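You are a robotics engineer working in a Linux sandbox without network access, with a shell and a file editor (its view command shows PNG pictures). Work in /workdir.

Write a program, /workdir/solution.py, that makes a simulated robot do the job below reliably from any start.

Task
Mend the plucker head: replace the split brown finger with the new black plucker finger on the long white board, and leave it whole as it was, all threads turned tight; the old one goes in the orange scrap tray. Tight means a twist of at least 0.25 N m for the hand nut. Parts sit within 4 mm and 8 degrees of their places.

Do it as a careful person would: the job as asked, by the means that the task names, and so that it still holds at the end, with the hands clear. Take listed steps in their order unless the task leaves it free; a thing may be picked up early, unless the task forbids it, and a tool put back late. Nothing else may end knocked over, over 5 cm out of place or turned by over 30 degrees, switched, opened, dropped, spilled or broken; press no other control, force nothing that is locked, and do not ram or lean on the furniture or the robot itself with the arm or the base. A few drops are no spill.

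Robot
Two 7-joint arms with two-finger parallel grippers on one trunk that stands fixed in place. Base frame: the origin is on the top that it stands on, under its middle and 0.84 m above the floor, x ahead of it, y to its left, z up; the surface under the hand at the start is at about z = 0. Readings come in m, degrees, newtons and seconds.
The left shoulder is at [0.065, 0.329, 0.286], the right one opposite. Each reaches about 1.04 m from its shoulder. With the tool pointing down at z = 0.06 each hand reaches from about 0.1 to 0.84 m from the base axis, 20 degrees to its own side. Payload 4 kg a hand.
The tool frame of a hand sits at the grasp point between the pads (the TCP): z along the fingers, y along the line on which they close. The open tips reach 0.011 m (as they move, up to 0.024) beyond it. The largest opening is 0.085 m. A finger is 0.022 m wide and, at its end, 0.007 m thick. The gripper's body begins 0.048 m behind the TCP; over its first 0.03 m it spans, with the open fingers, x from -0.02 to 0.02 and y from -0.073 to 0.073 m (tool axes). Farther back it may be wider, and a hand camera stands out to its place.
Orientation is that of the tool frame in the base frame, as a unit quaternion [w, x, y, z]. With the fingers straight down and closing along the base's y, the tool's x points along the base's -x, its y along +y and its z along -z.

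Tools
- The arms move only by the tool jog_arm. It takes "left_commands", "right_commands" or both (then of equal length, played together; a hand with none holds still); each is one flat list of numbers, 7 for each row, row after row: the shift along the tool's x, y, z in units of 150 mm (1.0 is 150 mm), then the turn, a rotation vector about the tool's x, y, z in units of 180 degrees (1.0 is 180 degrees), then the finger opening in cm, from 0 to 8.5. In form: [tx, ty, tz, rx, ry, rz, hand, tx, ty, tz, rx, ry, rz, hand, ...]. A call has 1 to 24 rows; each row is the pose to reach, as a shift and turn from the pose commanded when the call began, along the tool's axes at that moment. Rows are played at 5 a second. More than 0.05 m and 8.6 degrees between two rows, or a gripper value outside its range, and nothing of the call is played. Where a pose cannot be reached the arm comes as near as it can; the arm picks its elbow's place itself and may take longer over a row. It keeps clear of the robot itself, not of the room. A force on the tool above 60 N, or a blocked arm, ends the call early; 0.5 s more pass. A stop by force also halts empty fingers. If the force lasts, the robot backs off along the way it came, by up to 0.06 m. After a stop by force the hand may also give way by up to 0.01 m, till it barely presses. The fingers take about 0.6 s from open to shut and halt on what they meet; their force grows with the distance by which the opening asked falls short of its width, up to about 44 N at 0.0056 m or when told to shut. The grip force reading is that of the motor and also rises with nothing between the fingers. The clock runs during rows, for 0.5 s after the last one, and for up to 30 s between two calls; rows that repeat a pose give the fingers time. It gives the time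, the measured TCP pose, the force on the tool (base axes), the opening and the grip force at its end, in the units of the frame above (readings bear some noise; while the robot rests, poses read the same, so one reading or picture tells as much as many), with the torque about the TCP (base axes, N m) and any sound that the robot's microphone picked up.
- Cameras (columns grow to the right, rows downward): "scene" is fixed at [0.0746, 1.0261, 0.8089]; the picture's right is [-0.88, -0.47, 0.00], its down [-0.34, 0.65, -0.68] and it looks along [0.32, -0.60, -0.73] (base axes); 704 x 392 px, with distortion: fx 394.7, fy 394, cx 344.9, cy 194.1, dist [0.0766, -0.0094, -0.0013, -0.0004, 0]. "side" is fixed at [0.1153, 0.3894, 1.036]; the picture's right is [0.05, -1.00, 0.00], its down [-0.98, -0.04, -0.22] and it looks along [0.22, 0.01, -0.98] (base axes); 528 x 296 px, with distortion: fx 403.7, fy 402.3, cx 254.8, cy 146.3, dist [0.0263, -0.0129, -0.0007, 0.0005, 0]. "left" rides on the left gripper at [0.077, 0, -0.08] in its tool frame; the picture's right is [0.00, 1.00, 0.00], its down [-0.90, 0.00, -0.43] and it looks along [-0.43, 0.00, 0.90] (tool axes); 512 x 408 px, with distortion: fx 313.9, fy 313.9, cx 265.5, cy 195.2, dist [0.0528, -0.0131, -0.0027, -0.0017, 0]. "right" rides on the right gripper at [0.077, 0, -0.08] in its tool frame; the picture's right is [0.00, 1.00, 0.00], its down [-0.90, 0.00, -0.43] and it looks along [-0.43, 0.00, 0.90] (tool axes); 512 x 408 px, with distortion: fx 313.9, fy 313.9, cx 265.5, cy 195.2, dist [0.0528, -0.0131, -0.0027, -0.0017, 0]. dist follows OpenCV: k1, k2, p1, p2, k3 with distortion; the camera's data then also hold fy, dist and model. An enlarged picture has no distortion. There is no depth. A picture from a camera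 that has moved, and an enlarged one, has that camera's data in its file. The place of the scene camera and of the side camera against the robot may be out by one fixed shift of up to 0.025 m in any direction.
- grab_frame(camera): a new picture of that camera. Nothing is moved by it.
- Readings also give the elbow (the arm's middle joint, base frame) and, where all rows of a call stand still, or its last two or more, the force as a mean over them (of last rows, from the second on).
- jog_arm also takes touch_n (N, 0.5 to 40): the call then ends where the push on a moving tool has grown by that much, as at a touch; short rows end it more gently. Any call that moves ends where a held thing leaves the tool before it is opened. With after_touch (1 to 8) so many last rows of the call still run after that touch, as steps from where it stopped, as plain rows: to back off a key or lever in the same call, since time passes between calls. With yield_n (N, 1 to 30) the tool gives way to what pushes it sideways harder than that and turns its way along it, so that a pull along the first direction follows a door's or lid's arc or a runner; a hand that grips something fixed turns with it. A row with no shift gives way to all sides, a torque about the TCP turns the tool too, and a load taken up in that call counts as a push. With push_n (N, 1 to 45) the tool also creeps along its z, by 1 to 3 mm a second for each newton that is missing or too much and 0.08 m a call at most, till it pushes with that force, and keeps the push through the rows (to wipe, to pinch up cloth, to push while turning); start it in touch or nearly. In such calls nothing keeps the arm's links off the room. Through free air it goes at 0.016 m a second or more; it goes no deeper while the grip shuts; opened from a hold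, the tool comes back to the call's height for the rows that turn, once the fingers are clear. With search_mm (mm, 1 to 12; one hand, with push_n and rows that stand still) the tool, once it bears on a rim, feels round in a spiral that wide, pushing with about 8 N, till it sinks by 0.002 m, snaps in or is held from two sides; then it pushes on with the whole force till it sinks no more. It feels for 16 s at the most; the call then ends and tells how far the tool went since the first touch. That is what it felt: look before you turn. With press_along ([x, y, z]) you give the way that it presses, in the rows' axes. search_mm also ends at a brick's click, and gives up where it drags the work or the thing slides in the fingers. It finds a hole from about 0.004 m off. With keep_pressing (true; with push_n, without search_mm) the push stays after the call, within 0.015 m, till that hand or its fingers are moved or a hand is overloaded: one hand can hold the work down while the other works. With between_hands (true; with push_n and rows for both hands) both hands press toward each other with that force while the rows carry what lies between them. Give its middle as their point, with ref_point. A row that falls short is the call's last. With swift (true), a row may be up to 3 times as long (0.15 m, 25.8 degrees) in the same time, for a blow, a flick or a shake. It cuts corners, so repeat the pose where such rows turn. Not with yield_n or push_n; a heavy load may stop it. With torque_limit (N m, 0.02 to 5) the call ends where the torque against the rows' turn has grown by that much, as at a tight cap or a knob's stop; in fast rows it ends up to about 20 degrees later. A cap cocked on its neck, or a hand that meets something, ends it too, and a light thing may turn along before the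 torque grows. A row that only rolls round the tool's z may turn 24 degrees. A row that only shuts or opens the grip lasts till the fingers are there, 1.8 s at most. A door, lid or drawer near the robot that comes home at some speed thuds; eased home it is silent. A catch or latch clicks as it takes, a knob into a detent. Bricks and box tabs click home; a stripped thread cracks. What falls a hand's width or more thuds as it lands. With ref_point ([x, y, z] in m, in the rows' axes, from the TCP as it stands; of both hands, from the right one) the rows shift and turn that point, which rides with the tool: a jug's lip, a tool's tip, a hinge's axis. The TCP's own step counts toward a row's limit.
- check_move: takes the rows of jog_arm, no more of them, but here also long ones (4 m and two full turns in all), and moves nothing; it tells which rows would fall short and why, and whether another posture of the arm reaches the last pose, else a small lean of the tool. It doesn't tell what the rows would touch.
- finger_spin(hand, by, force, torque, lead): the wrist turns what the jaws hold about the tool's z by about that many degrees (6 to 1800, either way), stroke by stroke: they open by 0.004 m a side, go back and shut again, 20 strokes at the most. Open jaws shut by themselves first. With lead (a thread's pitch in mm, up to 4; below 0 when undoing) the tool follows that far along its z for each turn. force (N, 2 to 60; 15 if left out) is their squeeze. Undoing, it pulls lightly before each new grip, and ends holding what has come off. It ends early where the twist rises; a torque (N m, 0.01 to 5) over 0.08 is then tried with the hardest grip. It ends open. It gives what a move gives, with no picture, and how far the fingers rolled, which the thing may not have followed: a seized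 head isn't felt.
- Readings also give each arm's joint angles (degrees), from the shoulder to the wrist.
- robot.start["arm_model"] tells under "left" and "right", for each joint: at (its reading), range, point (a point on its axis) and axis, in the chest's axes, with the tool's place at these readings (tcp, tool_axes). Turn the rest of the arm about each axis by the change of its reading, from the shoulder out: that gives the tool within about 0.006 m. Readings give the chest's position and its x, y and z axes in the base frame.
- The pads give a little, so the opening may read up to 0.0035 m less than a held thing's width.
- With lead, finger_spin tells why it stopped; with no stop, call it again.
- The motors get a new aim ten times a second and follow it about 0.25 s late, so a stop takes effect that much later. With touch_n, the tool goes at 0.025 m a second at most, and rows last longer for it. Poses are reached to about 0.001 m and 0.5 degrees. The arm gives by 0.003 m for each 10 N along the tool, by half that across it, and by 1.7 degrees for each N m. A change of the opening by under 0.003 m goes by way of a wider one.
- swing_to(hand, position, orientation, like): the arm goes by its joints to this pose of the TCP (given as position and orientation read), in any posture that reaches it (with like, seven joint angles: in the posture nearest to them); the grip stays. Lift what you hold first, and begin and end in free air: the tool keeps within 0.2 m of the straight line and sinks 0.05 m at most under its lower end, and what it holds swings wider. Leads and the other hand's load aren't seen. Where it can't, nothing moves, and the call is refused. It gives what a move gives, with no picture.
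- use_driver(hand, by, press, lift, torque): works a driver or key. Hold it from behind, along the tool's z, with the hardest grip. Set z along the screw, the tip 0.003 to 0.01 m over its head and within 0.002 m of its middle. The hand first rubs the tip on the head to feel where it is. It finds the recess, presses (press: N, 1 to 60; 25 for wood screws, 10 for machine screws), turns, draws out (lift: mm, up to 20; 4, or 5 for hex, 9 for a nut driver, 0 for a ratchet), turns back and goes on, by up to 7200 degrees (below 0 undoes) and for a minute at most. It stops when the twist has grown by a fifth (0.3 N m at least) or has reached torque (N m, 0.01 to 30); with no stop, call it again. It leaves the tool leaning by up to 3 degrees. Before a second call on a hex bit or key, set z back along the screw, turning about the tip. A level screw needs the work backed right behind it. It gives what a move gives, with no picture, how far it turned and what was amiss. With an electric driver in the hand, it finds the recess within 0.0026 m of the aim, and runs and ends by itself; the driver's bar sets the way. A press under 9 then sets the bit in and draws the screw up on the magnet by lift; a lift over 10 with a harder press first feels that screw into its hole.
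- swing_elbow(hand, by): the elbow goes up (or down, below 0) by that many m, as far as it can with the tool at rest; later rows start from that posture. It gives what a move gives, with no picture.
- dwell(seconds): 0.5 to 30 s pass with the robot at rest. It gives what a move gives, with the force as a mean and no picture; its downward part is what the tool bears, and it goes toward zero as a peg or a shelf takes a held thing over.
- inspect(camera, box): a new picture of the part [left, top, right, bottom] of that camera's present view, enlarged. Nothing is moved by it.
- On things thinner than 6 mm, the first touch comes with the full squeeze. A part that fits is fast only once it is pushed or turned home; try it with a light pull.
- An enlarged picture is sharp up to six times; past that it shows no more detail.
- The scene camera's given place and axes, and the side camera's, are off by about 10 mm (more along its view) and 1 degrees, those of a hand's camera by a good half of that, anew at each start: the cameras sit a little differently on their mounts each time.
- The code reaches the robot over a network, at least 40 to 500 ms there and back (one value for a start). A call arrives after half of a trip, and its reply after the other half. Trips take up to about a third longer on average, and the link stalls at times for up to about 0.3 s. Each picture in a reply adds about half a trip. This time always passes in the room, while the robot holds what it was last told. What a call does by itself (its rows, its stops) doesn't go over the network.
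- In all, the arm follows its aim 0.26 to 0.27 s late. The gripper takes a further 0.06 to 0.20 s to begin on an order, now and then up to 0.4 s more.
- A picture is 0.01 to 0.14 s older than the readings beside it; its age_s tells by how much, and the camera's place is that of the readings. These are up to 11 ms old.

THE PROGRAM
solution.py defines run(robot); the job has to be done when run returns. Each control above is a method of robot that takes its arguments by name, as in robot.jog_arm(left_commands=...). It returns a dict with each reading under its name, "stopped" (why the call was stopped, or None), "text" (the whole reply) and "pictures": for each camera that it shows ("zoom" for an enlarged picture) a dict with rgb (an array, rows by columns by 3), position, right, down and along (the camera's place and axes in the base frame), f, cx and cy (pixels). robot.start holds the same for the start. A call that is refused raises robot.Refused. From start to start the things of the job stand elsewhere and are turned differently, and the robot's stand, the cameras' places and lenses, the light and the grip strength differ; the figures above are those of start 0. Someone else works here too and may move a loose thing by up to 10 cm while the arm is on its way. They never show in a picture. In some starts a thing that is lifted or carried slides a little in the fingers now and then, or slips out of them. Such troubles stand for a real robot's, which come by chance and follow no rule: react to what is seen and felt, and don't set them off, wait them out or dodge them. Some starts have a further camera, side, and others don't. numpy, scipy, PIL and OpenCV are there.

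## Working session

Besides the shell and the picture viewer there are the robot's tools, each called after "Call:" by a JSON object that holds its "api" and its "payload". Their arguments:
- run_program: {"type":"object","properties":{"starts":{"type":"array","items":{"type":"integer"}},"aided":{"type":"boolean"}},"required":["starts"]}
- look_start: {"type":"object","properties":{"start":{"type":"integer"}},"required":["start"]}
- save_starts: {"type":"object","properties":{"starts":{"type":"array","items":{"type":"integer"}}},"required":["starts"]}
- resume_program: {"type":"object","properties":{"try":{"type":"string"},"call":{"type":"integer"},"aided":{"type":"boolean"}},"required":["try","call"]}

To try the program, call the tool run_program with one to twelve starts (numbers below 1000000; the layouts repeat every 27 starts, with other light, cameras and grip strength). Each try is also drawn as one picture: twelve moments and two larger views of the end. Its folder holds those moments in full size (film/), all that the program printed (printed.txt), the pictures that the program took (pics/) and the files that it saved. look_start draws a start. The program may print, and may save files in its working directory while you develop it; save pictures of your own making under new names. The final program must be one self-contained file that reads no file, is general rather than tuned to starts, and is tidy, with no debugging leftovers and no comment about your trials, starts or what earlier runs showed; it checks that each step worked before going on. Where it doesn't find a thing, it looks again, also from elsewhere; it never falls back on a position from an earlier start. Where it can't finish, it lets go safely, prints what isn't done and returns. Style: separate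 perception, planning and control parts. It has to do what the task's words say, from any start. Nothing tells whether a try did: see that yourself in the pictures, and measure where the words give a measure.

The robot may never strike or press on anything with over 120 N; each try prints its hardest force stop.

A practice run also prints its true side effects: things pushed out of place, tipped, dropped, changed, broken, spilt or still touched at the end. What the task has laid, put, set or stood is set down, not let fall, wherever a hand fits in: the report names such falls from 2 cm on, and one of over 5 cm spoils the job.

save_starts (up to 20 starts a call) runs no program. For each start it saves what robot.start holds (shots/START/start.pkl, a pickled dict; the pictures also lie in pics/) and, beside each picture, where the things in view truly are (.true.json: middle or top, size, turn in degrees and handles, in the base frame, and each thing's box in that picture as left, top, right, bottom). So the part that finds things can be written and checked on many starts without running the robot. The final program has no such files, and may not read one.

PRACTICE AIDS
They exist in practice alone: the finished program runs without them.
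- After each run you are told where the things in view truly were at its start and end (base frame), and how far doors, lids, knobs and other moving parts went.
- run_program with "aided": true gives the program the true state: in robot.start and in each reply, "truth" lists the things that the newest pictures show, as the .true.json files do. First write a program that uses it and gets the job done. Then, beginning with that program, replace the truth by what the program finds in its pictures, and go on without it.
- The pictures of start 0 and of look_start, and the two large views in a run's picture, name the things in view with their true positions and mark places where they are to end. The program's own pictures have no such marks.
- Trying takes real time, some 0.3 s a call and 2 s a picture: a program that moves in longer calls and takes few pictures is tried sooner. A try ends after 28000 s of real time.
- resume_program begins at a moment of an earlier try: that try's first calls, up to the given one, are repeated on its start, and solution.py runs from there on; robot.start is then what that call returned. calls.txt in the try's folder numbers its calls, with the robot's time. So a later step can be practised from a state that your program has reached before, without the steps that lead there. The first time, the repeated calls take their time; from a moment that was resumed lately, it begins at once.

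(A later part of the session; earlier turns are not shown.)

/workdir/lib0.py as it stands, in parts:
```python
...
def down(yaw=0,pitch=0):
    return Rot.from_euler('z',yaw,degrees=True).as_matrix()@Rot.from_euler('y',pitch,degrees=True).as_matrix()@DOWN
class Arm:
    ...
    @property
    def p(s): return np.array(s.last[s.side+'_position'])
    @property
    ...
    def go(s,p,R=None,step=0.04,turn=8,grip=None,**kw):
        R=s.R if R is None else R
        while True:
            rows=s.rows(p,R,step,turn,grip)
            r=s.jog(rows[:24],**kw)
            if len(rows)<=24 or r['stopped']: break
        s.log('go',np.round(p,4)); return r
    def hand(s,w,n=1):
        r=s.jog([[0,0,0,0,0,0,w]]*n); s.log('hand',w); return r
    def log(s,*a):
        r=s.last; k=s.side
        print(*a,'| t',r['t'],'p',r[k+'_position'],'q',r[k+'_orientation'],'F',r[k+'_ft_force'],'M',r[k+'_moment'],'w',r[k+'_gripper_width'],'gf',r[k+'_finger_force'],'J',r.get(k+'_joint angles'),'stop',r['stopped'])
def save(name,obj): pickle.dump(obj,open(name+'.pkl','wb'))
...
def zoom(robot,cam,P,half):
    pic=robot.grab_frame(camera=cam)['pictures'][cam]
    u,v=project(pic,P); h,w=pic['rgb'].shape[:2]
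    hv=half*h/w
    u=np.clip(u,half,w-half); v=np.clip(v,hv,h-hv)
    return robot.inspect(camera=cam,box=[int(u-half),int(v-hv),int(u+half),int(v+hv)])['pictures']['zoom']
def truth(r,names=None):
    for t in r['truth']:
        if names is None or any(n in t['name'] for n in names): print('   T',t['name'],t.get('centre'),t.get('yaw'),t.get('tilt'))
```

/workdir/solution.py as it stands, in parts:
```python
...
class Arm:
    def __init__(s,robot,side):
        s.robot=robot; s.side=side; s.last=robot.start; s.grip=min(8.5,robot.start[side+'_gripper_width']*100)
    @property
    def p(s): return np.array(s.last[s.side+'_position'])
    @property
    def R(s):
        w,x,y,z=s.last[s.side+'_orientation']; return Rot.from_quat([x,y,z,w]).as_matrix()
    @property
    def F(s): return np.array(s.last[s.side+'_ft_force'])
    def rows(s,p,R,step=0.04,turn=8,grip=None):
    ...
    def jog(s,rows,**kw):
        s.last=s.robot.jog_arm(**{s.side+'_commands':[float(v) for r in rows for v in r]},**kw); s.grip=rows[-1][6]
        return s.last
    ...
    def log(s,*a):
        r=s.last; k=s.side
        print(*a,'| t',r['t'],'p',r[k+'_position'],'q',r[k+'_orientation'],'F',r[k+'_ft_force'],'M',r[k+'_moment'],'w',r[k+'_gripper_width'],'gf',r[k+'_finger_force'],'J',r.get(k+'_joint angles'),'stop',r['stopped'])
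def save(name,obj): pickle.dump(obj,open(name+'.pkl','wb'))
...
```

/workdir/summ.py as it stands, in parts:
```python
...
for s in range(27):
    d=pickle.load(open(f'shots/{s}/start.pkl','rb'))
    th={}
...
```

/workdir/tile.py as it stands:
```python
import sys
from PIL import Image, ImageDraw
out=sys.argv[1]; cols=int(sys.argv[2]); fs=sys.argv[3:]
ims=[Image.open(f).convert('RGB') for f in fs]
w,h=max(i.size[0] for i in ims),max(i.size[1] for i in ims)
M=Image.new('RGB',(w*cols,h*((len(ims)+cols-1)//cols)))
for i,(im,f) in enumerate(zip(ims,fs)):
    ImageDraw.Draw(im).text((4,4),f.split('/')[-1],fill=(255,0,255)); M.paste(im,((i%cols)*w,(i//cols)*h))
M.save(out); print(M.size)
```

View /workdir/tmp/a.png

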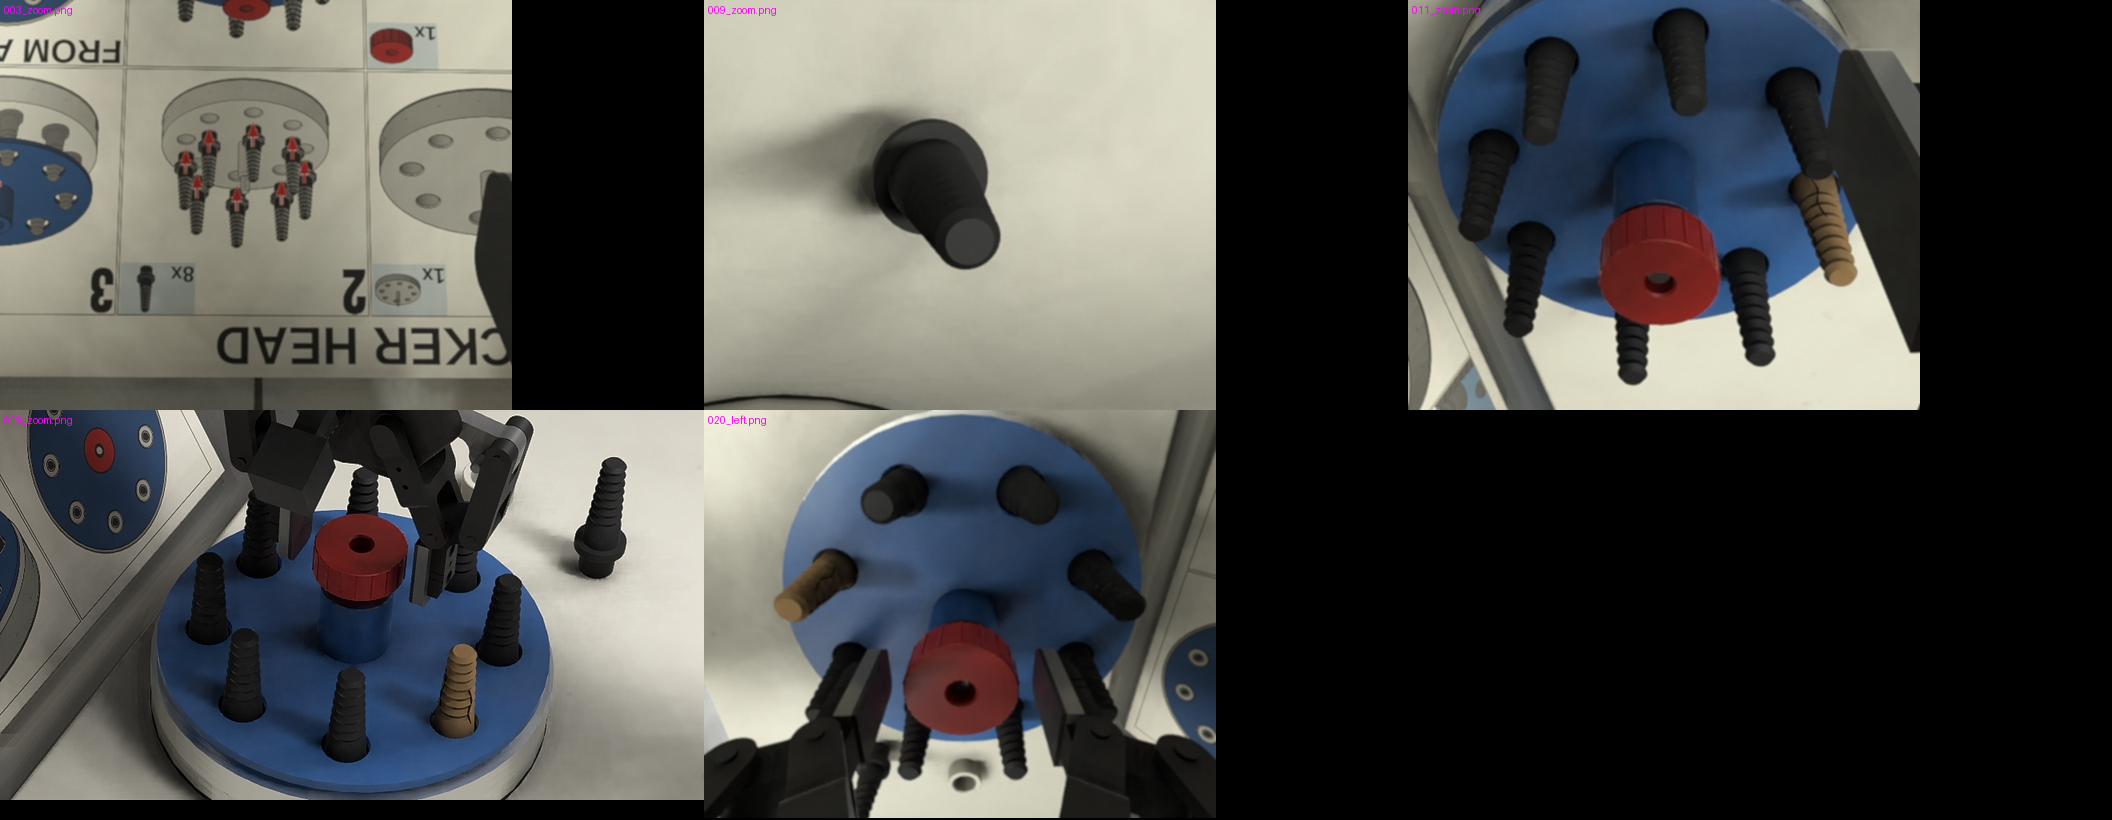

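```bash
cd /workdir; cat > ex.py <<'E'
def run(robot):
    L=Arm(robot,'left'); Rr=Arm(robot,'right')
    out={}
    Rr.go([0.33,-0.2,0.34])
    for i in range(4):
        r=robot.finger_spin(hand='left',by=-1800,lead=-1.5,force=20); print(r['text'].split('chest axes')[1]); L.last=r; L.log('spin')
        g=robot.grab_frame(camera='left'); truth(g,['nut','plate','hub'])
        if r['left_finger_force']>3: break
    L.grip=3.5
    L.go(L.p+[0,0,0.04],step=0.01)
    out['n1']=zoom(robot,'scene',[0.37,0.33,0.1],60)
    g=robot.grab_frame(camera='left'); truth(g,['nut','plate','hub'])
    L.hand(3.5)
    save('out',out)
E
cat lib0.py ex.py > solution.py
```

```text
(no output)
```

Call:
{"api": "resume_program", "payload": {"try": "runs/004_start0", "call": 14, "aided": true}}

```text
start 0: the program ran to its end; ended at 218 s after 10 calls; force stops 0; side effects: plucker nut is still touched; picture: runs/005_start0/film.png
truly, at the start (base frame, m): black plucker finger middle [0.396, 0.267, 0.064], turned -90.0 degrees; black plucker finger middle [0.433, 0.304, 0.064], turned -90.0 degrees; black plucker finger middle [0.433, 0.356, 0.064], turned -90.0 degrees; black plucker finger middle [0.396, 0.393, 0.064], turned -90.0 degrees; black plucker finger middle [0.344, 0.393, 0.064], turned -90.0 degrees; black plucker finger middle [0.299, 0.186, 0.049], turned -97.0 degrees; black plucker finger middle [0.307, 0.304, 0.064], turned -90.0 degrees; black plucker finger middle [0.344, 0.267, 0.064], turned -90.0 degrees; finger plate middle [0.37, 0.33, 0.069], turned -90.0 degrees; hand nut middle [0.37, 0.33, 0.1], turned -90.0 degrees; split brown finger middle [0.307, 0.356, 0.064], turned -90.0 degrees; plucker scrap top [0.34, 0.77, 0.018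], turned -90.0 degrees; spice jar middle [0.58, 0.37, 0.54], turned -90.0 degrees; spray bottle trigger middle [0.613, 0.07, 0.225], turned to -0.0 degrees (shut 0.0, open 20.0); measuring jug middle [0.51, -0.07, 0.073], turned -90.0 degrees; plucker hub middle [0.37, 0.33, 0.061], turned -90.0 degrees
truly, at the end (base frame, m): black plucker finger middle [0.396, 0.267, 0.064], turned -90.0 degrees; black plucker finger middle [0.433, 0.304, 0.064], turned -90.0 degrees; black plucker finger middle [0.433, 0.356, 0.064], turned -90.0 degrees; black plucker finger middle [0.396, 0.393, 0.064], turned -90.0 degrees; black plucker finger middle [0.344, 0.393, 0.064], turned -90.0 degrees; black plucker finger middle [0.299, 0.186, 0.049], turned -97.0 degrees; black plucker finger middle [0.307, 0.304, 0.064], turned -90.0 degrees; black plucker finger middle [0.344, 0.267, 0.064], turned -90.0 degrees; finger plate middle [0.37, 0.33, 0.069], turned -90.0 degrees; hand nut middle [0.37, 0.329, 0.154], turned -29.0 degrees; split brown finger middle [0.307, 0.356, 0.064], turned -90.0 degrees; plucker scrap top [0.34, 0.77, 0.018], turned -90.0 degrees; plucker hub middle [0.37, 0.33, 0.061], turned -90.0 degrees; long white board middle [0.33, 0.47, 0.014], turned -90.0 degrees; plucker head leaflet middle [0.606, 0.407, 0.133], turned -91.0 degrees; tomato middle [0.36, -0.19, 0.03], turned 40.0 degrees
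truly, parts that move: spray bottle trigger turns from 0 (shut) to 20 (open) degrees: -0 at the start, -0 to -0 on the way, -0 at the end
go [ 0.33 -0.2   0.34] | t 75.2 p [0.3297, -0.2007, 0.3399] q [0.0, 0.0, 1.0, 0.001] F [0.6, -0.5, 1.0] M [-0.02, 0.02, 0.02] w 0.0854 gf 0.0 J [37.5, -1.7, 11.9, 102.2, 0.3, 79.5, 154.3] stop None
: [[1.0, 0.0, 0.0], [0.0, 1.0, 0.0], [0.0, 0.0, 1.0]]
fingers rolled: -780.0
strokes: 5
spin | t 146.7 p [0.3701, 0.3301, 0.1205] q [-0.001, 0.257, 0.966, -0.001] F [0.0, 0.5, -0.5] M [0.01, 0.01, 0.01] w 0.0592 gf 0.0 J [143.1, -22.1, 138.3, 128.0, 24.0, 37.7, -172.4] stop None
   T finger plate [0.37, 0.33, 0.069] -90.0 0
   T hand nut [0.37, 0.33, 0.106] -29.0 0
   T plucker hub [0.37, 0.33, 0.061] -90.0 0
: [[1.0, 0.0, 0.0], [0.0, 1.0, 0.0], [0.0, 0.0, 1.0]]
fingers rolled: -720.0
strokes: 5
stopped: it has come off its thread and is still held
spin | t 214.2 p [0.37, 0.3296, 0.1286] q [0.003, 0.257, 0.966, 0.003] F [0.1, 0.1, 0.1] M [-0.01, -0.01, 0.01] w 0.0399 gf 43.4 J [142.0, -20.7, 136.9, 127.9, 23.1, 38.6, -171.7] stop it has come off its thread and is still held
   T finger plate [0.37, 0.33, 0.069] -90.0 0
   T hand nut [0.37, 0.33, 0.114] -29.0 0
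   T plucker hub [0.37, 0.33, 0.061] -90.0 0
go [0.37   0.3296 0.1686] | t 216.2 p [0.37, 0.3293, 0.1688] q [0.003, 0.257, 0.966, 0.003] F [-0.2, 0.4, -0.4] M [0.02, 0.02, 0.0] w 0.0399 gf 27.4 J [136.0, -15.2, 131.4, 124.3, 16.1, 46.3, -165.0] stop None
   T finger plate [0.37, 0.33, 0.069] -90.0 0
   T hand nut [0.37, 0.329, 0.154] -29.0 0
   T plucker hub [0.37, 0.33, 0.061] -90.0 0
hand 3.5 | t 217.9 p [0.37, 0.3292, 0.1686] q [0.003, 0.257, 0.966, 0.003] F [-0.4, 0.7, -1.1] M [-0.02, -0.01, -0.01] w 0.0399 gf 27.7 J [136.0, -15.2, 131.4, 124.3, 16.1, 46.2, -165.0] stop None
```

```bash
cd /workdir; cat runs/005_start0/calls.txt | tail -12; cat > ex.py <<'E'
def run(robot):
    L=Arm(robot,'left'); Rr=Arm(robot,'right')
    out={}
    L.grip=0
    L.go([0.37,0.33,0.17],down(90))
    L.go([0.25,0.48,0.17],down(20))
    L.go([0.25,0.48,0.05],down(20),step=0.02)
    L.go([0.25,0.48,0.03],down(20),step=0.004,touch_n=3)
    L.hand(6.0)
    L.go([0.25,0.48,0.17],down(20),step=0.03)
    L.go([0.37,0.33,0.17],down(0))
    out['a']=zoom(robot,'left',[0.37,0.33,0.09],70)
    out['b']=zoom(robot,'scene',[0.37,0.33,0.09],60)
    L.go([0.37,0.33,0.17],down(45),grip=4.5)
    L.go([0.37,0.33,0.086],down(45),step=0.01)
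    L.hand(0)
    out['c']=zoom(robot,'scene',[0.37,0.33,0.09],60)
    for z in (0.09,0.10,0.12,0.14,0.16):
        L.go([0.37,0.33,z],down(45),step=0.005,touch_n=15)
    g=robot.grab_frame(camera='left'); truth(g)
    out['d']=zoom(robot,'scene',[0.37,0.33,0.09],60)
    L.go([0.36,0.58,0.16],down(20),step=0.03)
    L.go([0.36,0.58,0.06],down(20),step=0.02)
    L.go([0.36,0.58,0.04],down(20),step=0.004,touch_n=4)
    L.hand(5)
    L.go([0.36,0.58,0.17],down(20),step=0.03)
    out['e']=robot.grab_frame(camera='left')
    L.go([0.37,0.33,0.17],down(0),step=0.03,grip=8.5)
    g=out['f']=robot.grab_frame(camera='left'); truth(g)
    out['g']=zoom(robot,'scene',[0.37,0.33,0.06],55)
    L.hand(8.5)
    save('out',out)
E
cat lib0.py ex.py > solution.py
```

```text
13 11.8 s jog_arm
14 72.9 s finger_spin
15 75.2 s jog_arm
16 146.7 s finger_spin
17 146.9 s grab_frame
18 214.2 s finger_spin
19 214.5 s grab_frame
20 216.2 s jog_arm
21 216.4 s grab_frame
22 216.7 s inspect
23 216.9 s grab_frame
24 217.9 s jog_arm
```

Call:
{"api": "resume_program", "payload": {"try": "runs/005_start0", "call": 24, "aided": true}}

```text
start 0: the program ran to its end; ended at 255 s after 35 calls; force stops 0; side effects: none; picture: runs/006_start0/film.png
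truly, at the start (base frame, m): black plucker finger middle [0.396, 0.267, 0.064], turned -90.0 degrees; black plucker finger middle [0.433, 0.304, 0.064], turned -90.0 degrees; black plucker finger middle [0.433, 0.356, 0.064], turned -90.0 degrees; black plucker finger middle [0.396, 0.393, 0.064], turned -90.0 degrees; black plucker finger middle [0.344, 0.393, 0.064], turned -90.0 degrees; black plucker finger middle [0.299, 0.186, 0.049], turned -97.0 degrees; black plucker finger middle [0.307, 0.304, 0.064], turned -90.0 degrees; black plucker finger middle [0.344, 0.267, 0.064], turned -90.0 degrees; finger plate middle [0.37, 0.33, 0.069], turned -90.0 degrees; hand nut middle [0.37, 0.33, 0.1], turned -90.0 degrees; split brown finger middle [0.307, 0.356, 0.064], turned -90.0 degrees; plucker scrap top [0.34, 0.77, 0.018], turned -90.0 degrees; spice jar middle [0.58, 0.37, 0.54], turned -90.0 degrees; spray bottle trigger middle [0.613, 0.07, 0.225], turned to -0.0 degrees (shut 0.0, open 20.0); measuring jug middle [0.51, -0.07, 0.073], turned -90.0 degrees; plucker hub middle [0.37, 0.33, 0.061], turned -90.0 degrees
truly, at the end (base frame, m): black plucker finger middle [0.396, 0.267, 0.064], turned -90.0 degrees; black plucker finger middle [0.433, 0.304, 0.064], turned -90.0 degrees; black plucker finger middle [0.433, 0.356, 0.064], turned -90.0 degrees; black plucker finger middle [0.396, 0.393, 0.064], turned -90.0 degrees; black plucker finger middle [0.344, 0.393, 0.064], turned -90.0 degrees; black plucker finger middle [0.299, 0.186, 0.049], turned -97.0 degrees; black plucker finger middle [0.307, 0.304, 0.064], turned -90.0 degrees; black plucker finger middle [0.344, 0.267, 0.064], turned -90.0 degrees; finger plate middle [0.37, 0.33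, 0.069], turned -90.0 degrees; hand nut middle [0.251, 0.481, 0.025], turned 21.0 degrees; split brown finger middle [0.307, 0.356, 0.064], turned -90.0 degrees; plucker scrap top [0.34, 0.77, 0.018], turned -90.0 degrees; plucker hub middle [0.37, 0.33, 0.061], turned -90.0 degrees; long white board middle [0.33, 0.47, 0.014], turned -90.0 degrees; plucker head leaflet middle [0.606, 0.407, 0.133], turned -91.0 degrees; tomato middle [0.36, -0.19, 0.03], turned 40.0 degrees
truly, parts that move: spray bottle trigger turns from 0 (shut) to 20 (open) degrees: -0 at the start, -0 to -0 on the way, -0 at the end

   T split brown finger [0.307, 0.356, 0.064] -90.0 0
   T plucker scrap None -90.0 None
   T plucker hub [0.37, 0.33, 0.061] -90.0 0
   T long white board [0.33, 0.47, 0.014] -90.0 0
   T plucker head leaflet [0.606, 0.407, 0.133] -91.0 0
   T tomato [0.36, -0.19, 0.03] 40.0 0
go [0.36 0.58 0.16] | t 244.0 p [0.3597, 0.5808, 0.1598] q [0.002, -0.173, 0.985, -0.001] F [-0.5, 0.1, -0.1] M [0.02, -0.02, 0.01] w 0.0 gf 32.1 J [123.0, -22.1, 162.2, 110.5, 8.6, 48.5, -165.1] stop None
go [0.36 0.58 0.06] | t 245.7 p [0.3599, 0.579, 0.0603] q [-0.001, -0.172, 0.985, 0.002] F [0.8, -1.0, -0.8] M [0.02, 0.04, 0.0] w 0.0 gf 31.5 J [126.7, -33.6, 165.9, 116.7, 15.3, 31.5, -171.5] stop None
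go [0.36 0.58 0.04] | t 247.6 p [0.361, 0.5799, 0.0396] q [0.0, -0.173, 0.985, -0.003] F [0.3, 0.6, -0.6] M [0.01, 0.02, 0.01] w 0.0 gf 32.0 J [127.0, -36.5, 166.8, 117.0, 16.0, 28.5, -171.9] stop None
hand 5 | t 249.0 p [0.3609, 0.5801, 0.0399] q [0.0, -0.176, 0.984, -0.003] F [-0.3, -0.1, 0.1] M [0.06, 0.01, -0.02] w 0.0509 gf 0.0 J [127.1, -36.4, 166.9, 117.0, 16.0, 28.4, -172.1] stop None
go [0.36 0.58 0.17] | t 250.7 p [0.3599, 0.581, 0.1711] q [0.0, -0.172, 0.985, 0.0] F [0.6, 0.4, -1.4] M [-0.02, 0.05, -0.01] w 0.0503 gf 0.2 J [121.8, -21.3, 160.5, 109.4, 9.1, 50.8, -165.6] stop None
go [0.37 0.33 0.17] | t 253.5 p [0.3702, 0.33, 0.167] q [-0.001, 0.001, 1.0, -0.003] F [1.1, 0.5, -1.1] M [0.01, 0.01, 0.01] w 0.0854 gf 0.1 J [170.7, -11.8, 174.9, 123.0, 0.9, 45.4, -176.3] stop None
   T black plucker finger [0.396, 0.267, 0.064] -90.0 0
   T black plucker finger [0.433, 0.304, 0.064] -90.0 0
   T black plucker finger [0.433, 0.356, 0.064] -90.0 0
   T black plucker finger [0.396, 0.393, 0.064] -90.0 0
   T black plucker finger [0.344, 0.393, 0.064] -90.0 0
   T black plucker finger [0.299, 0.186, 0.049] -97.0 0
   T black plucker finger [0.307, 0.304, 0.064] -90.0 0
   T black plucker finger [0.344, 0.267, 0.064] -90.0 0
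   T finger plate [0.37, 0.33, 0.069] -90.0 0
   T hand nut [0.251, 0.481, 0.025] 21.0 0
   T split brown finger [0.307, 0.356, 0.064] -90.0 0
   T plucker scrap None -90.0 None
   T plucker hub [0.37, 0.33, 0.061] -90.0 0
   T long white board [0.33, 0.47, 0.014] -90.0 0
   T plucker head leaflet [0.606, 0.407, 0.133] -91.0 0
   T tomato [0.36, -0.19, 0.03] 40.0 0
hand 8.5 | t 255.3 p [0.3701, 0.3303, 0.1674] q [0.001, 0.001, 1.0, -0.005] F [0.0, 0.2, -0.4] M [-0.01, -0.01, -0.02] w 0.0854 gf 0.0 J [170.3, -11.7, 174.7, 123.1, 0.6, 45.3, -175.7] stop None
```

```bash
cd /workdir; grep -v '   T' runs/006_start0/printed.txt; ls runs/006_start0/pics; cd runs/006_start0/pics; python3 ../../../tile.py /workdir/tmp/a.png 3 *zoom.png
```

```text
go [0.37 0.33 0.17] | t 219.7 p [0.3703, 0.3302, 0.1691] q [0.004, 0.011, 1.0, -0.003] F [0.3, 0.6, -0.9] M [0.04, -0.02, 0.02] w 0.0404 gf 43.2 J [171.3, -11.3, 175.7, 123.2, 0.8, 45.2, -174.9] stop None
go [0.25 0.48 0.17] | t 221.6 p [0.2481, 0.4792, 0.1712] q [0.0, -0.174, 0.985, 0.002] F [0.3, 0.2, -0.2] M [0.0, 0.03, 0.0] w 0.0404 gf 43.2 J [123.6, -2.3, 167.2, 133.6, 1.0, 44.1, -157.1] stop None
go [0.25 0.48 0.05] | t 223.7 p [0.2503, 0.4796, 0.0493] q [-0.001, -0.174, 0.985, 0.0] F [0.2, 1.1, 0.0] M [-0.02, 0.0, 0.01] w 0.0404 gf 42.9 J [130.8, -25.4, 173.2, 143.5, 14.4, 11.8, -171.2] stop None
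go [0.25 0.48 0.03] | t 225.2 p [0.2513, 0.481, 0.0401] q [-0.001, -0.174, 0.985, 0.0] F [-0.2, -0.6, 0.8] M [0.0, 0.04, 0.0] w 0.0404 gf 42.9 J [132.0, -27.5, 174.9, 143.7, 14.9, 9.4, -171.4] stop stopped in row 4 (left hand): the force on the tool changed by as much as was asked; the commanded pose now lies on the row's line, as far along as the tool got
hand 6.0 | t 226.7 p [0.2513, 0.481, 0.04] q [-0.001, -0.174, 0.985, 0.0] F [0.5, 0.0, 0.5] M [0.01, -0.01, 0.01] w 0.0598 gf 0.1 J [132.0, -27.5, 174.9, 143.7, 14.9, 9.3, -171.4] stop None
go [0.25 0.48 0.17] | t 228.4 p [0.2507, 0.4789, 0.1702] q [0.0, -0.174, 0.985, 0.001] F [-0.7, -0.4, -0.2] M [-0.01, -0.02, -0.01] w 0.0598 gf 0.1 J [110.9, -2.7, 153.3, 133.7, 1.9, 43.8, -158.9] stop None
go [0.37 0.33 0.17] | t 230.8 p [0.3695, 0.3322, 0.1693] q [0.001, 0.001, 1.0, -0.005] F [-1.6, -0.8, 0.1] M [0.0, -0.02, -0.02] w 0.0598 gf 0.1 J [170.1, -11.3, 175.0, 123.0, 0.5, 45.7, -175.3] stop None
go [0.37 0.33 0.17] | t 233.2 p [0.3694, 0.3322, 0.1694] q [0.001, -0.004, 1.0, -0.004] F [0.5, -0.6, -0.1] M [-0.01, -0.01, -0.01] w 0.0446 gf 0.1 J [170.1, -11.3, 174.9, 123.0, 0.6, 45.6, -175.9] stop None
go [0.37  0.33  0.086] | t 234.1 p [0.3685, 0.3343, 0.1654] q [0.001, -0.021, 1.0, -0.015] F [0.9, -0.5, 0.3] M [0.03, 0.02, -0.02] w 0.0446 gf 0.0 J [168.7, -11.7, 175.1, 123.6, -1.0, 44.8, -175.3] stop None
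hand 0 | t 235.4 p [0.3686, 0.3343, 0.1654] q [0.001, -0.021, 1.0, -0.015] F [0.2, -0.3, 0.5] M [0.03, 0.03, 0.04] w 0.0 gf 31.6 J [168.7, -11.7, 175.1, 123.6, -1.0, 44.8, -175.3] stop None
go [0.37 0.33 0.09] | t 237.1 p [0.3679, 0.3366, 0.1605] q [0.004, -0.04, 0.999, -0.021] F [-1.5, 0.0, 0.1] M [0.0, 0.0, 0.0] w 0.0 gf 31.7 J [167.6, -12.0, 175.2, 124.5, -2.1, 43.3, -175.4] stop None
go [0.37 0.33 0.1 ] | t 238.2 p [0.3678, 0.3387, 0.1574] q [0.003, -0.059, 0.998, -0.026] F [0.9, 0.5, -0.1] M [0.01, -0.01, 0.0] w 0.0 gf 31.7 J [166.7, -12.5, 175.3, 124.8, -3.0, 42.8, -175.9] stop None
go [0.37 0.33 0.12] | t 239.1 p [0.3666, 0.3403, 0.1544] q [0.006, -0.075, 0.997, -0.033] F [0.6, -1.5, 0.3] M [0.01, 0.0, 0.01] w 0.0 gf 31.9 J [165.7, -12.5, 175.4, 125.5, -4.2, 41.7, -175.6] stop None
go [0.37 0.33 0.14] | t 239.9 p [0.3668, 0.3413, 0.1534] q [0.008, -0.083, 0.996, -0.037] F [0.2, -0.6, -0.7] M [0.03, 0.0, 0.0] w 0.0 gf 31.7 J [165.0, -12.5, 175.4, 125.9, -5.0, 41.1, -175.3] stop None
go [0.37 0.33 0.16] | t 240.9 p [0.3664, 0.3423, 0.1535] q [0.008, -0.096, 0.995, -0.041] F [0.3, 0.1, -1.3] M [-0.01, 0.02, 0.02] w 0.0 gf 32.2 J [164.2, -12.5, 175.4, 126.0, -5.8, 41.3, -175.3] stop None
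go [0.36 0.58 0.16] | t 244.0 p [0.3597, 0.5808, 0.1598] q [0.002, -0.173, 0.985, -0.001] F [-0.5, 0.1, -0.1] M [0.02, -0.02, 0.01] w 0.0 gf 32.1 J [123.0, -22.1, 162.2, 110.5, 8.6, 48.5, -165.1] stop None
go [0.36 0.58 0.06] | t 245.7 p [0.3599, 0.579, 0.0603] q [-0.001, -0.172, 0.985, 0.002] F [0.8, -1.0, -0.8] M [0.02, 0.04, 0.0] w 0.0 gf 31.5 J [126.7, -33.6, 165.9, 116.7, 15.3, 31.5, -171.5] stop None
go [0.36 0.58 0.04] | t 247.6 p [0.361, 0.5799, 0.0396] q [0.0, -0.173, 0.985, -0.003] F [0.3, 0.6, -0.6] M [0.01, 0.02, 0.01] w 0.0 gf 32.0 J [127.0, -36.5, 166.8, 117.0, 16.0, 28.5, -171.9] stop None
hand 5 | t 249.0 p [0.3609, 0.5801, 0.0399] q [0.0, -0.176, 0.984, -0.003] F [-0.3, -0.1, 0.1] M [0.06, 0.01, -0.02] w 0.0509 gf 0.0 J [127.1, -36.4, 166.9, 117.0, 16.0, 28.4, -172.1] stop None
go [0.36 0.58 0.17] | t 250.7 p [0.3599, 0.581, 0.1711] q [0.0, -0.172, 0.985, 0.0] F [0.6, 0.4, -1.4] M [-0.02, 0.05, -0.01] w 0.0503 gf 0.2 J [121.8, -21.3, 160.5, 109.4, 9.1, 50.8, -165.6] stop None
go [0.37 0.33 0.17] | t 253.5 p [0.3702, 0.33, 0.167] q [-0.001, 0.001, 1.0, -0.003] F [1.1, 0.5, -1.1] M [0.01, 0.01, 0.01] w 0.0854 gf 0.1 J [170.7, -11.8, 174.9, 123.0, 0.9, 45.4, -176.3] stop None
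hand 8.5 | t 255.3 p [0.3701, 0.3303, 0.1674] q [0.001, 0.001, 1.0, -0.005] F [0.0, 0.2, -0.4] M [-0.01, -0.01, -0.02] w 0.0854 gf 0.0 J [170.3, -11.7, 174.7, 123.1, 0.6, 45.3, -175.7] stop None
041_left.json
041_left.png
042_zoom.json
042_zoom.png
043_scene.json
043_scene.png
044_zoom.json
044_zoom.png
048_scene.json
048_scene.png
049_zoom.json
049_zoom.png
055_left.json
055_left.png
056_scene.json
056_scene.png
057_zoom.json
057_zoom.png
063_left.json
063_left.png
065_left.json
065_left.png
066_scene.json
066_scene.png
067_zoom.json
067_zoom.png
(2112, 820)
```

View /workdir/tmp/a.png

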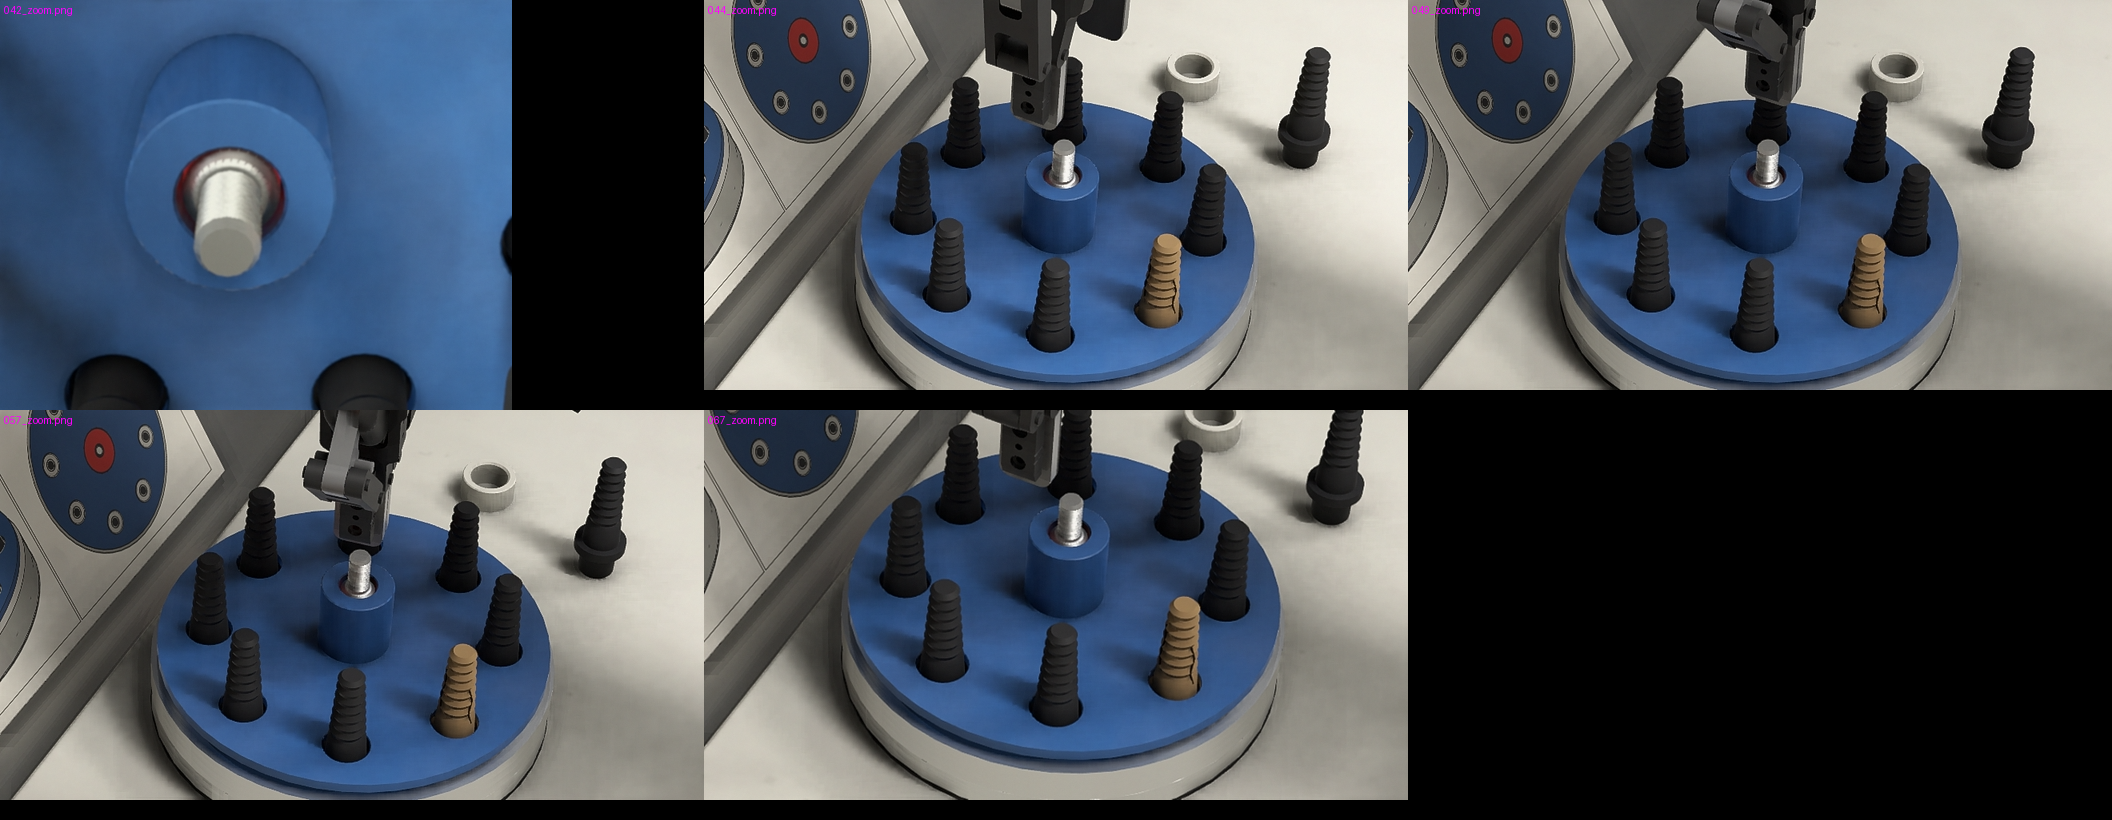

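```bash
cd /workdir; cat > ov.py <<'E'
import pickle, numpy as np, cv2
def proj(p,P):
    R=np.array([p['right'],p['down'],p['along']]); K=np.array([[p['f'],0,p['cx']],[0,p.get('fy',p['f']),p['cy']],[0,0,1]])
    Q=(np.array(P,float)-p['position'])@R.T
    uv,_=cv2.projectPoints(Q.reshape(-1,1,3),np.zeros(3),np.zeros(3),K,np.array(p.get('dist',np.zeros(5)),float)); return uv.reshape(-1,2),Q[:,2]
ims=[]
for s,c in ((0,'scene'),(1,'scene'),(2,'side'),(7,'side')):
    p=pickle.load(open(f'shots/{s}/start.pkl','rb'))['pictures'][c]; print(s,c,p['position'])
    k=1000/p['rgb'].shape[1]
    im=cv2.resize(p['rgb'][:,:,::-1],None,fx=k,fy=k)
    for x in (0.35,0.4,0.45,0.5,0.55):
        for y in np.arange(-0.2,1.05,0.1):
            uv,z=proj(p,[[x,y,0.49]])
            if z[0]>0.05 and abs(uv).max()<2000:
                q=tuple(int(a) for a in uv[0]*k); cv2.circle(im,q,3,(0,0,255),-1); cv2.putText(im,f'{x:.2f},{y:.1f}',q,0,0.35,(0,255,255),1)
    ims.append(cv2.resize(im,(1000,560)))
cv2.imwrite('tmp/a.png',np.vstack([np.hstack(ims[:2]),np.hstack(ims[2:])]))
E
python3 ov.py
```

```text
0 scene [0.0746 1.0261 0.8089]
1 scene [-0.1347 -0.2344  1.1265]
2 side [-0.1125  0.4651  1.3523]
7 side [0.3548 0.312  1.0533]
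```

View /workdir/tmp/a.png

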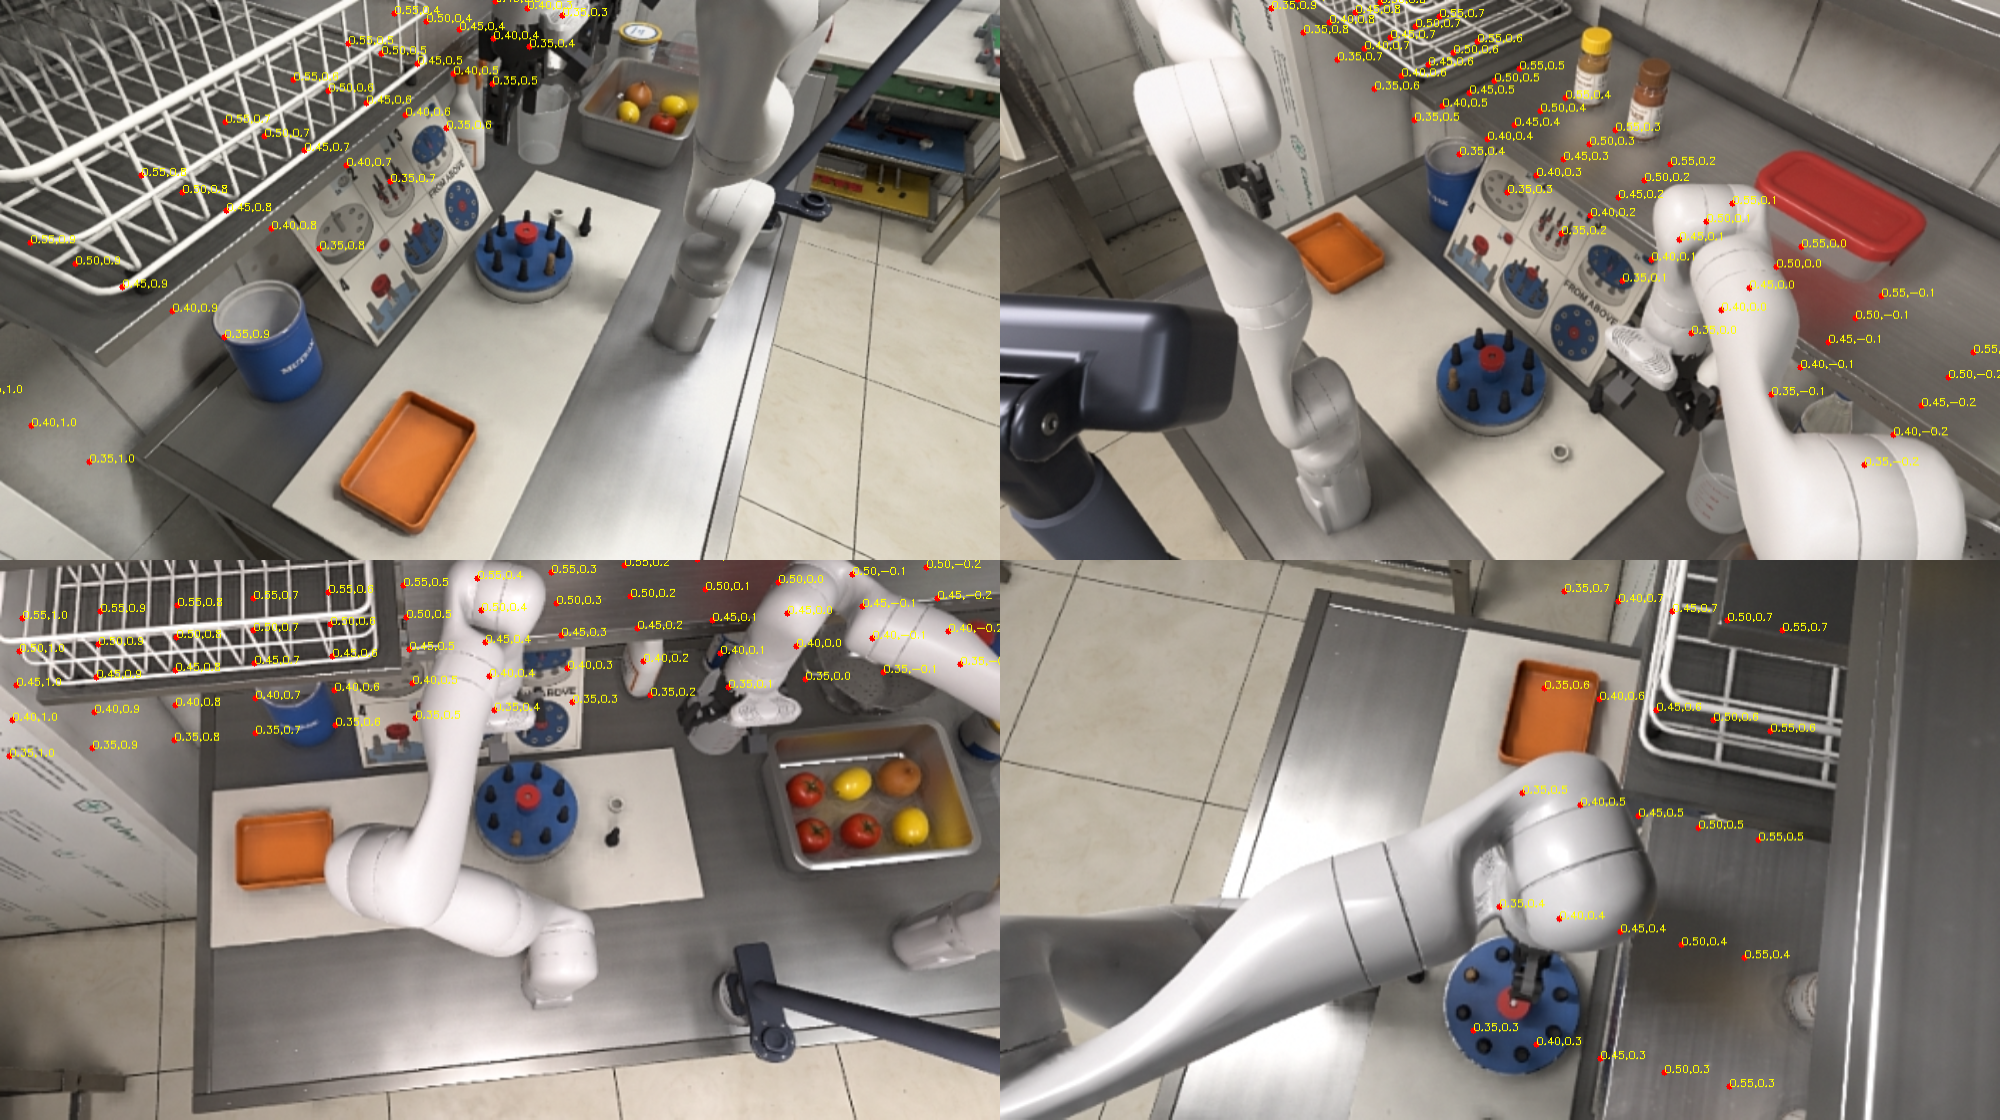

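```bash
cd /workdir; cat > lib0.py <<'E'
import numpy as np, cv2, pickle, time
from scipy.spatial.transform import Rotation as Rot
DOWN=np.array([[-1.,0,0],[0,1,0],[0,0,-1]])
T0=time.time()
def rot(a): return Rot.from_euler('ZYX',a,degrees=True).as_matrix()@DOWN
class Arm:
    def __init__(s,robot,side):
        s.robot=robot; s.side=side; s.last=robot.start; s.grip=min(8.5,robot.start[side+'_gripper_width']*100)
    @property
    def p(s): return np.array(s.last[s.side+'_position'])
    @property
    def R(s):
        w,x,y,z=s.last[s.side+'_orientation']; return Rot.from_quat([x,y,z,w]).as_matrix()
    @property
    def a(s):
        a=Rot.from_matrix(s.R@DOWN).as_euler('ZYX',degrees=True)
        if s.side=='left':
            az=np.degrees(np.arctan2(s.p[1]-0.33,s.p[0]-0.06)); g=160+az-s.last['left_joint angles'][6]
            a[0]+=360*np.round((g-a[0])/360)
        return a
    @property
    def F(s): return np.array(s.last[s.side+'_ft_force'])
    def row(s,p,a,g):
        return [*(s.R.T@(np.array(p)-s.p)/0.15),*(Rot.from_matrix(s.R.T@rot(a)).as_rotvec(degrees=True)/180),g]
    def jog(s,rows,**kw):
        s.last=s.robot.jog_arm(**{s.side+'_commands':[float(v) for r in rows for v in r]},**kw); s.grip=rows[-1][6]
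        return s.last
    def go(s,p,yaw=None,pitch=0,step=0.04,turn=7.5,grip=None,quiet=False,**kw):
        p=np.array(p,float); a1=np.array([s.a[0] if yaw is None else yaw,pitch,0.]); g=s.grip if grip is None else grip
        for _ in range(5):
            p0,a0=s.p,s.a
            n=int(max(1,np.ceil(np.linalg.norm(p-p0)/step),np.ceil(np.linalg.norm(a1-a0)/turn)))
            rows=[s.row(p0+(p-p0)*k/n,a0+(a1-a0)*k/n,g) for k in range(1,min(n,22)+1)]
            r=s.jog(rows,**kw)
            if n<=22 or r['stopped']: break
        if not quiet: s.log('go',np.round(p,4),a1[:2].round(1))
        if not r['stopped'] and not kw and np.linalg.norm(s.p-p)>0.008: print(r['text']); raise RuntimeError('short')
        return r
    def fine(s,p,yaw=None,pitch=0,**kw):
        s.go(p,yaw,pitch,**kw)
        for _ in range(2):
            if np.linalg.norm(s.p-p)<0.0003: break
            s.go(p,yaw,pitch)
    def hand(s,w,n=1):
        r=s.jog([[0,0,0,0,0,0,w]]*n); s.log('hand',w); return r
    def log(s,*a):
        r=s.last; k=s.side
        print(*a,'| t',r['t'],'rt',int(time.time()-T0),'p',r[k+'_position'],'a',s.a.round(1),'F',r.get(k+'_mean force',r[k+'_ft_force']),'M',r[k+'_moment'],'w',r[k+'_gripper_width'],'gf',r[k+'_finger_force'],'J',[int(j) for j in r.get(k+'_joint angles')],(r['stopped'] or '')[:70], extra(r))
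def extra(r): return r['text'].split('chest axes')[-1].split('\n',1)[1].replace('\n',' / ') if '\n' in r['text'].split('chest axes')[-1] else ''
def save(name,obj): pickle.dump(obj,open(name+'.pkl','wb'))
def project(pic,P):
    d=np.array(P)-pic['position']; z=d@pic['along']
    return np.array([pic['cx']+pic['f']*(d@pic['right'])/z, pic['cy']+pic.get('fy',pic['f'])*(d@pic['down'])/z])
def zoom(robot,cam,P,half,pic=None):
    pic=pic or (robot.grab_frame(camera=cam)['pictures'][cam])
    u,v=project(pic,P); h,w=pic['rgb'].shape[:2]
    hv=half*h/w
    u=np.clip(u,half,w-half); v=np.clip(v,hv,h-hv)
    return robot.inspect(camera=cam,box=[int(u-half),int(v-hv),int(u+half),int(v+hv)])['pictures']['zoom']
def truth(r,names=None):
    for t in r['truth']:
        if names is None or any(n in t['name'] for n in names): print('   T',t['name'],t.get('centre'),t.get('yaw'),t.get('tilt'))
E
cat > ex.py <<'E'
def run(robot):
    L=Arm(robot,'left'); Rr=Arm(robot,'right')
    out={}
    L.grip=0
    L.go([0.37,0.33,0.15],135)
    L.go([0.25,0.14,0.15],135)
    L.go([0.25,0.14,0.05],135,step=0.02)
    L.go([0.25,0.14,0.03],135,step=0.004,touch_n=3)
    L.hand(6.0)
    L.go([0.25,0.14,0.15],135,step=0.03)
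    L.go([0.37,0.33,0.15],90,grip=4.5)
    L.fine([0.37,0.33,0.086],90,step=0.01)
    L.hand(0)
    out['c']=zoom(robot,'scene',[0.37,0.33,0.09],60)
    for z in (0.09,0.10,0.12,0.14,0.155):
        L.go([0.37,0.33,z],90,step=0.005,touch_n=15)
    L.hand(0,5)
    g=out['g1']=robot.grab_frame(camera='left'); truth(g,['plate','brown'])
    out['d']=zoom(robot,'scene',[0.37,0.33,0.09],60)
    L.go([0.33,0.56,0.155],90,step=0.03)
    L.go([0.33,0.56,0.06],90,step=0.02)
    L.go([0.33,0.56,0.04],90,step=0.004,touch_n=4)
    L.hand(5)
    L.go([0.33,0.56,0.17],90,step=0.03)
    g=out['e']=robot.grab_frame(camera='left');truth(g,['plate'])
    L.go([0.37,0.33,0.17],90,step=0.03,grip=8.5)
    g=out['f']=robot.grab_frame(camera='left'); 
    out['g']=zoom(robot,'scene',[0.37,0.33,0.06],55)
    L.go([0.3072,0.356,0.15],67.5,grip=3.5)
    L.fine([0.3072,0.356,0.088],67.5,step=0.01)
    L.hand(0)
    out['h']=robot.grab_frame(camera='left'); 
    for z in (0.092,0.10,0.12,0.16):
        L.go([0.3072,0.356,z],67.5,step=0.005,touch_n=20)
    g=out['i']=robot.grab_frame(camera='left'); truth(g,['brown'])
    out['j']=zoom(robot,'scene',[0.33,0.35,0.08],55)
    L.hand(0,3)
    save('out',out)
E
cat lib0.py ex.py > solution.py
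```

```text
(no output)
```

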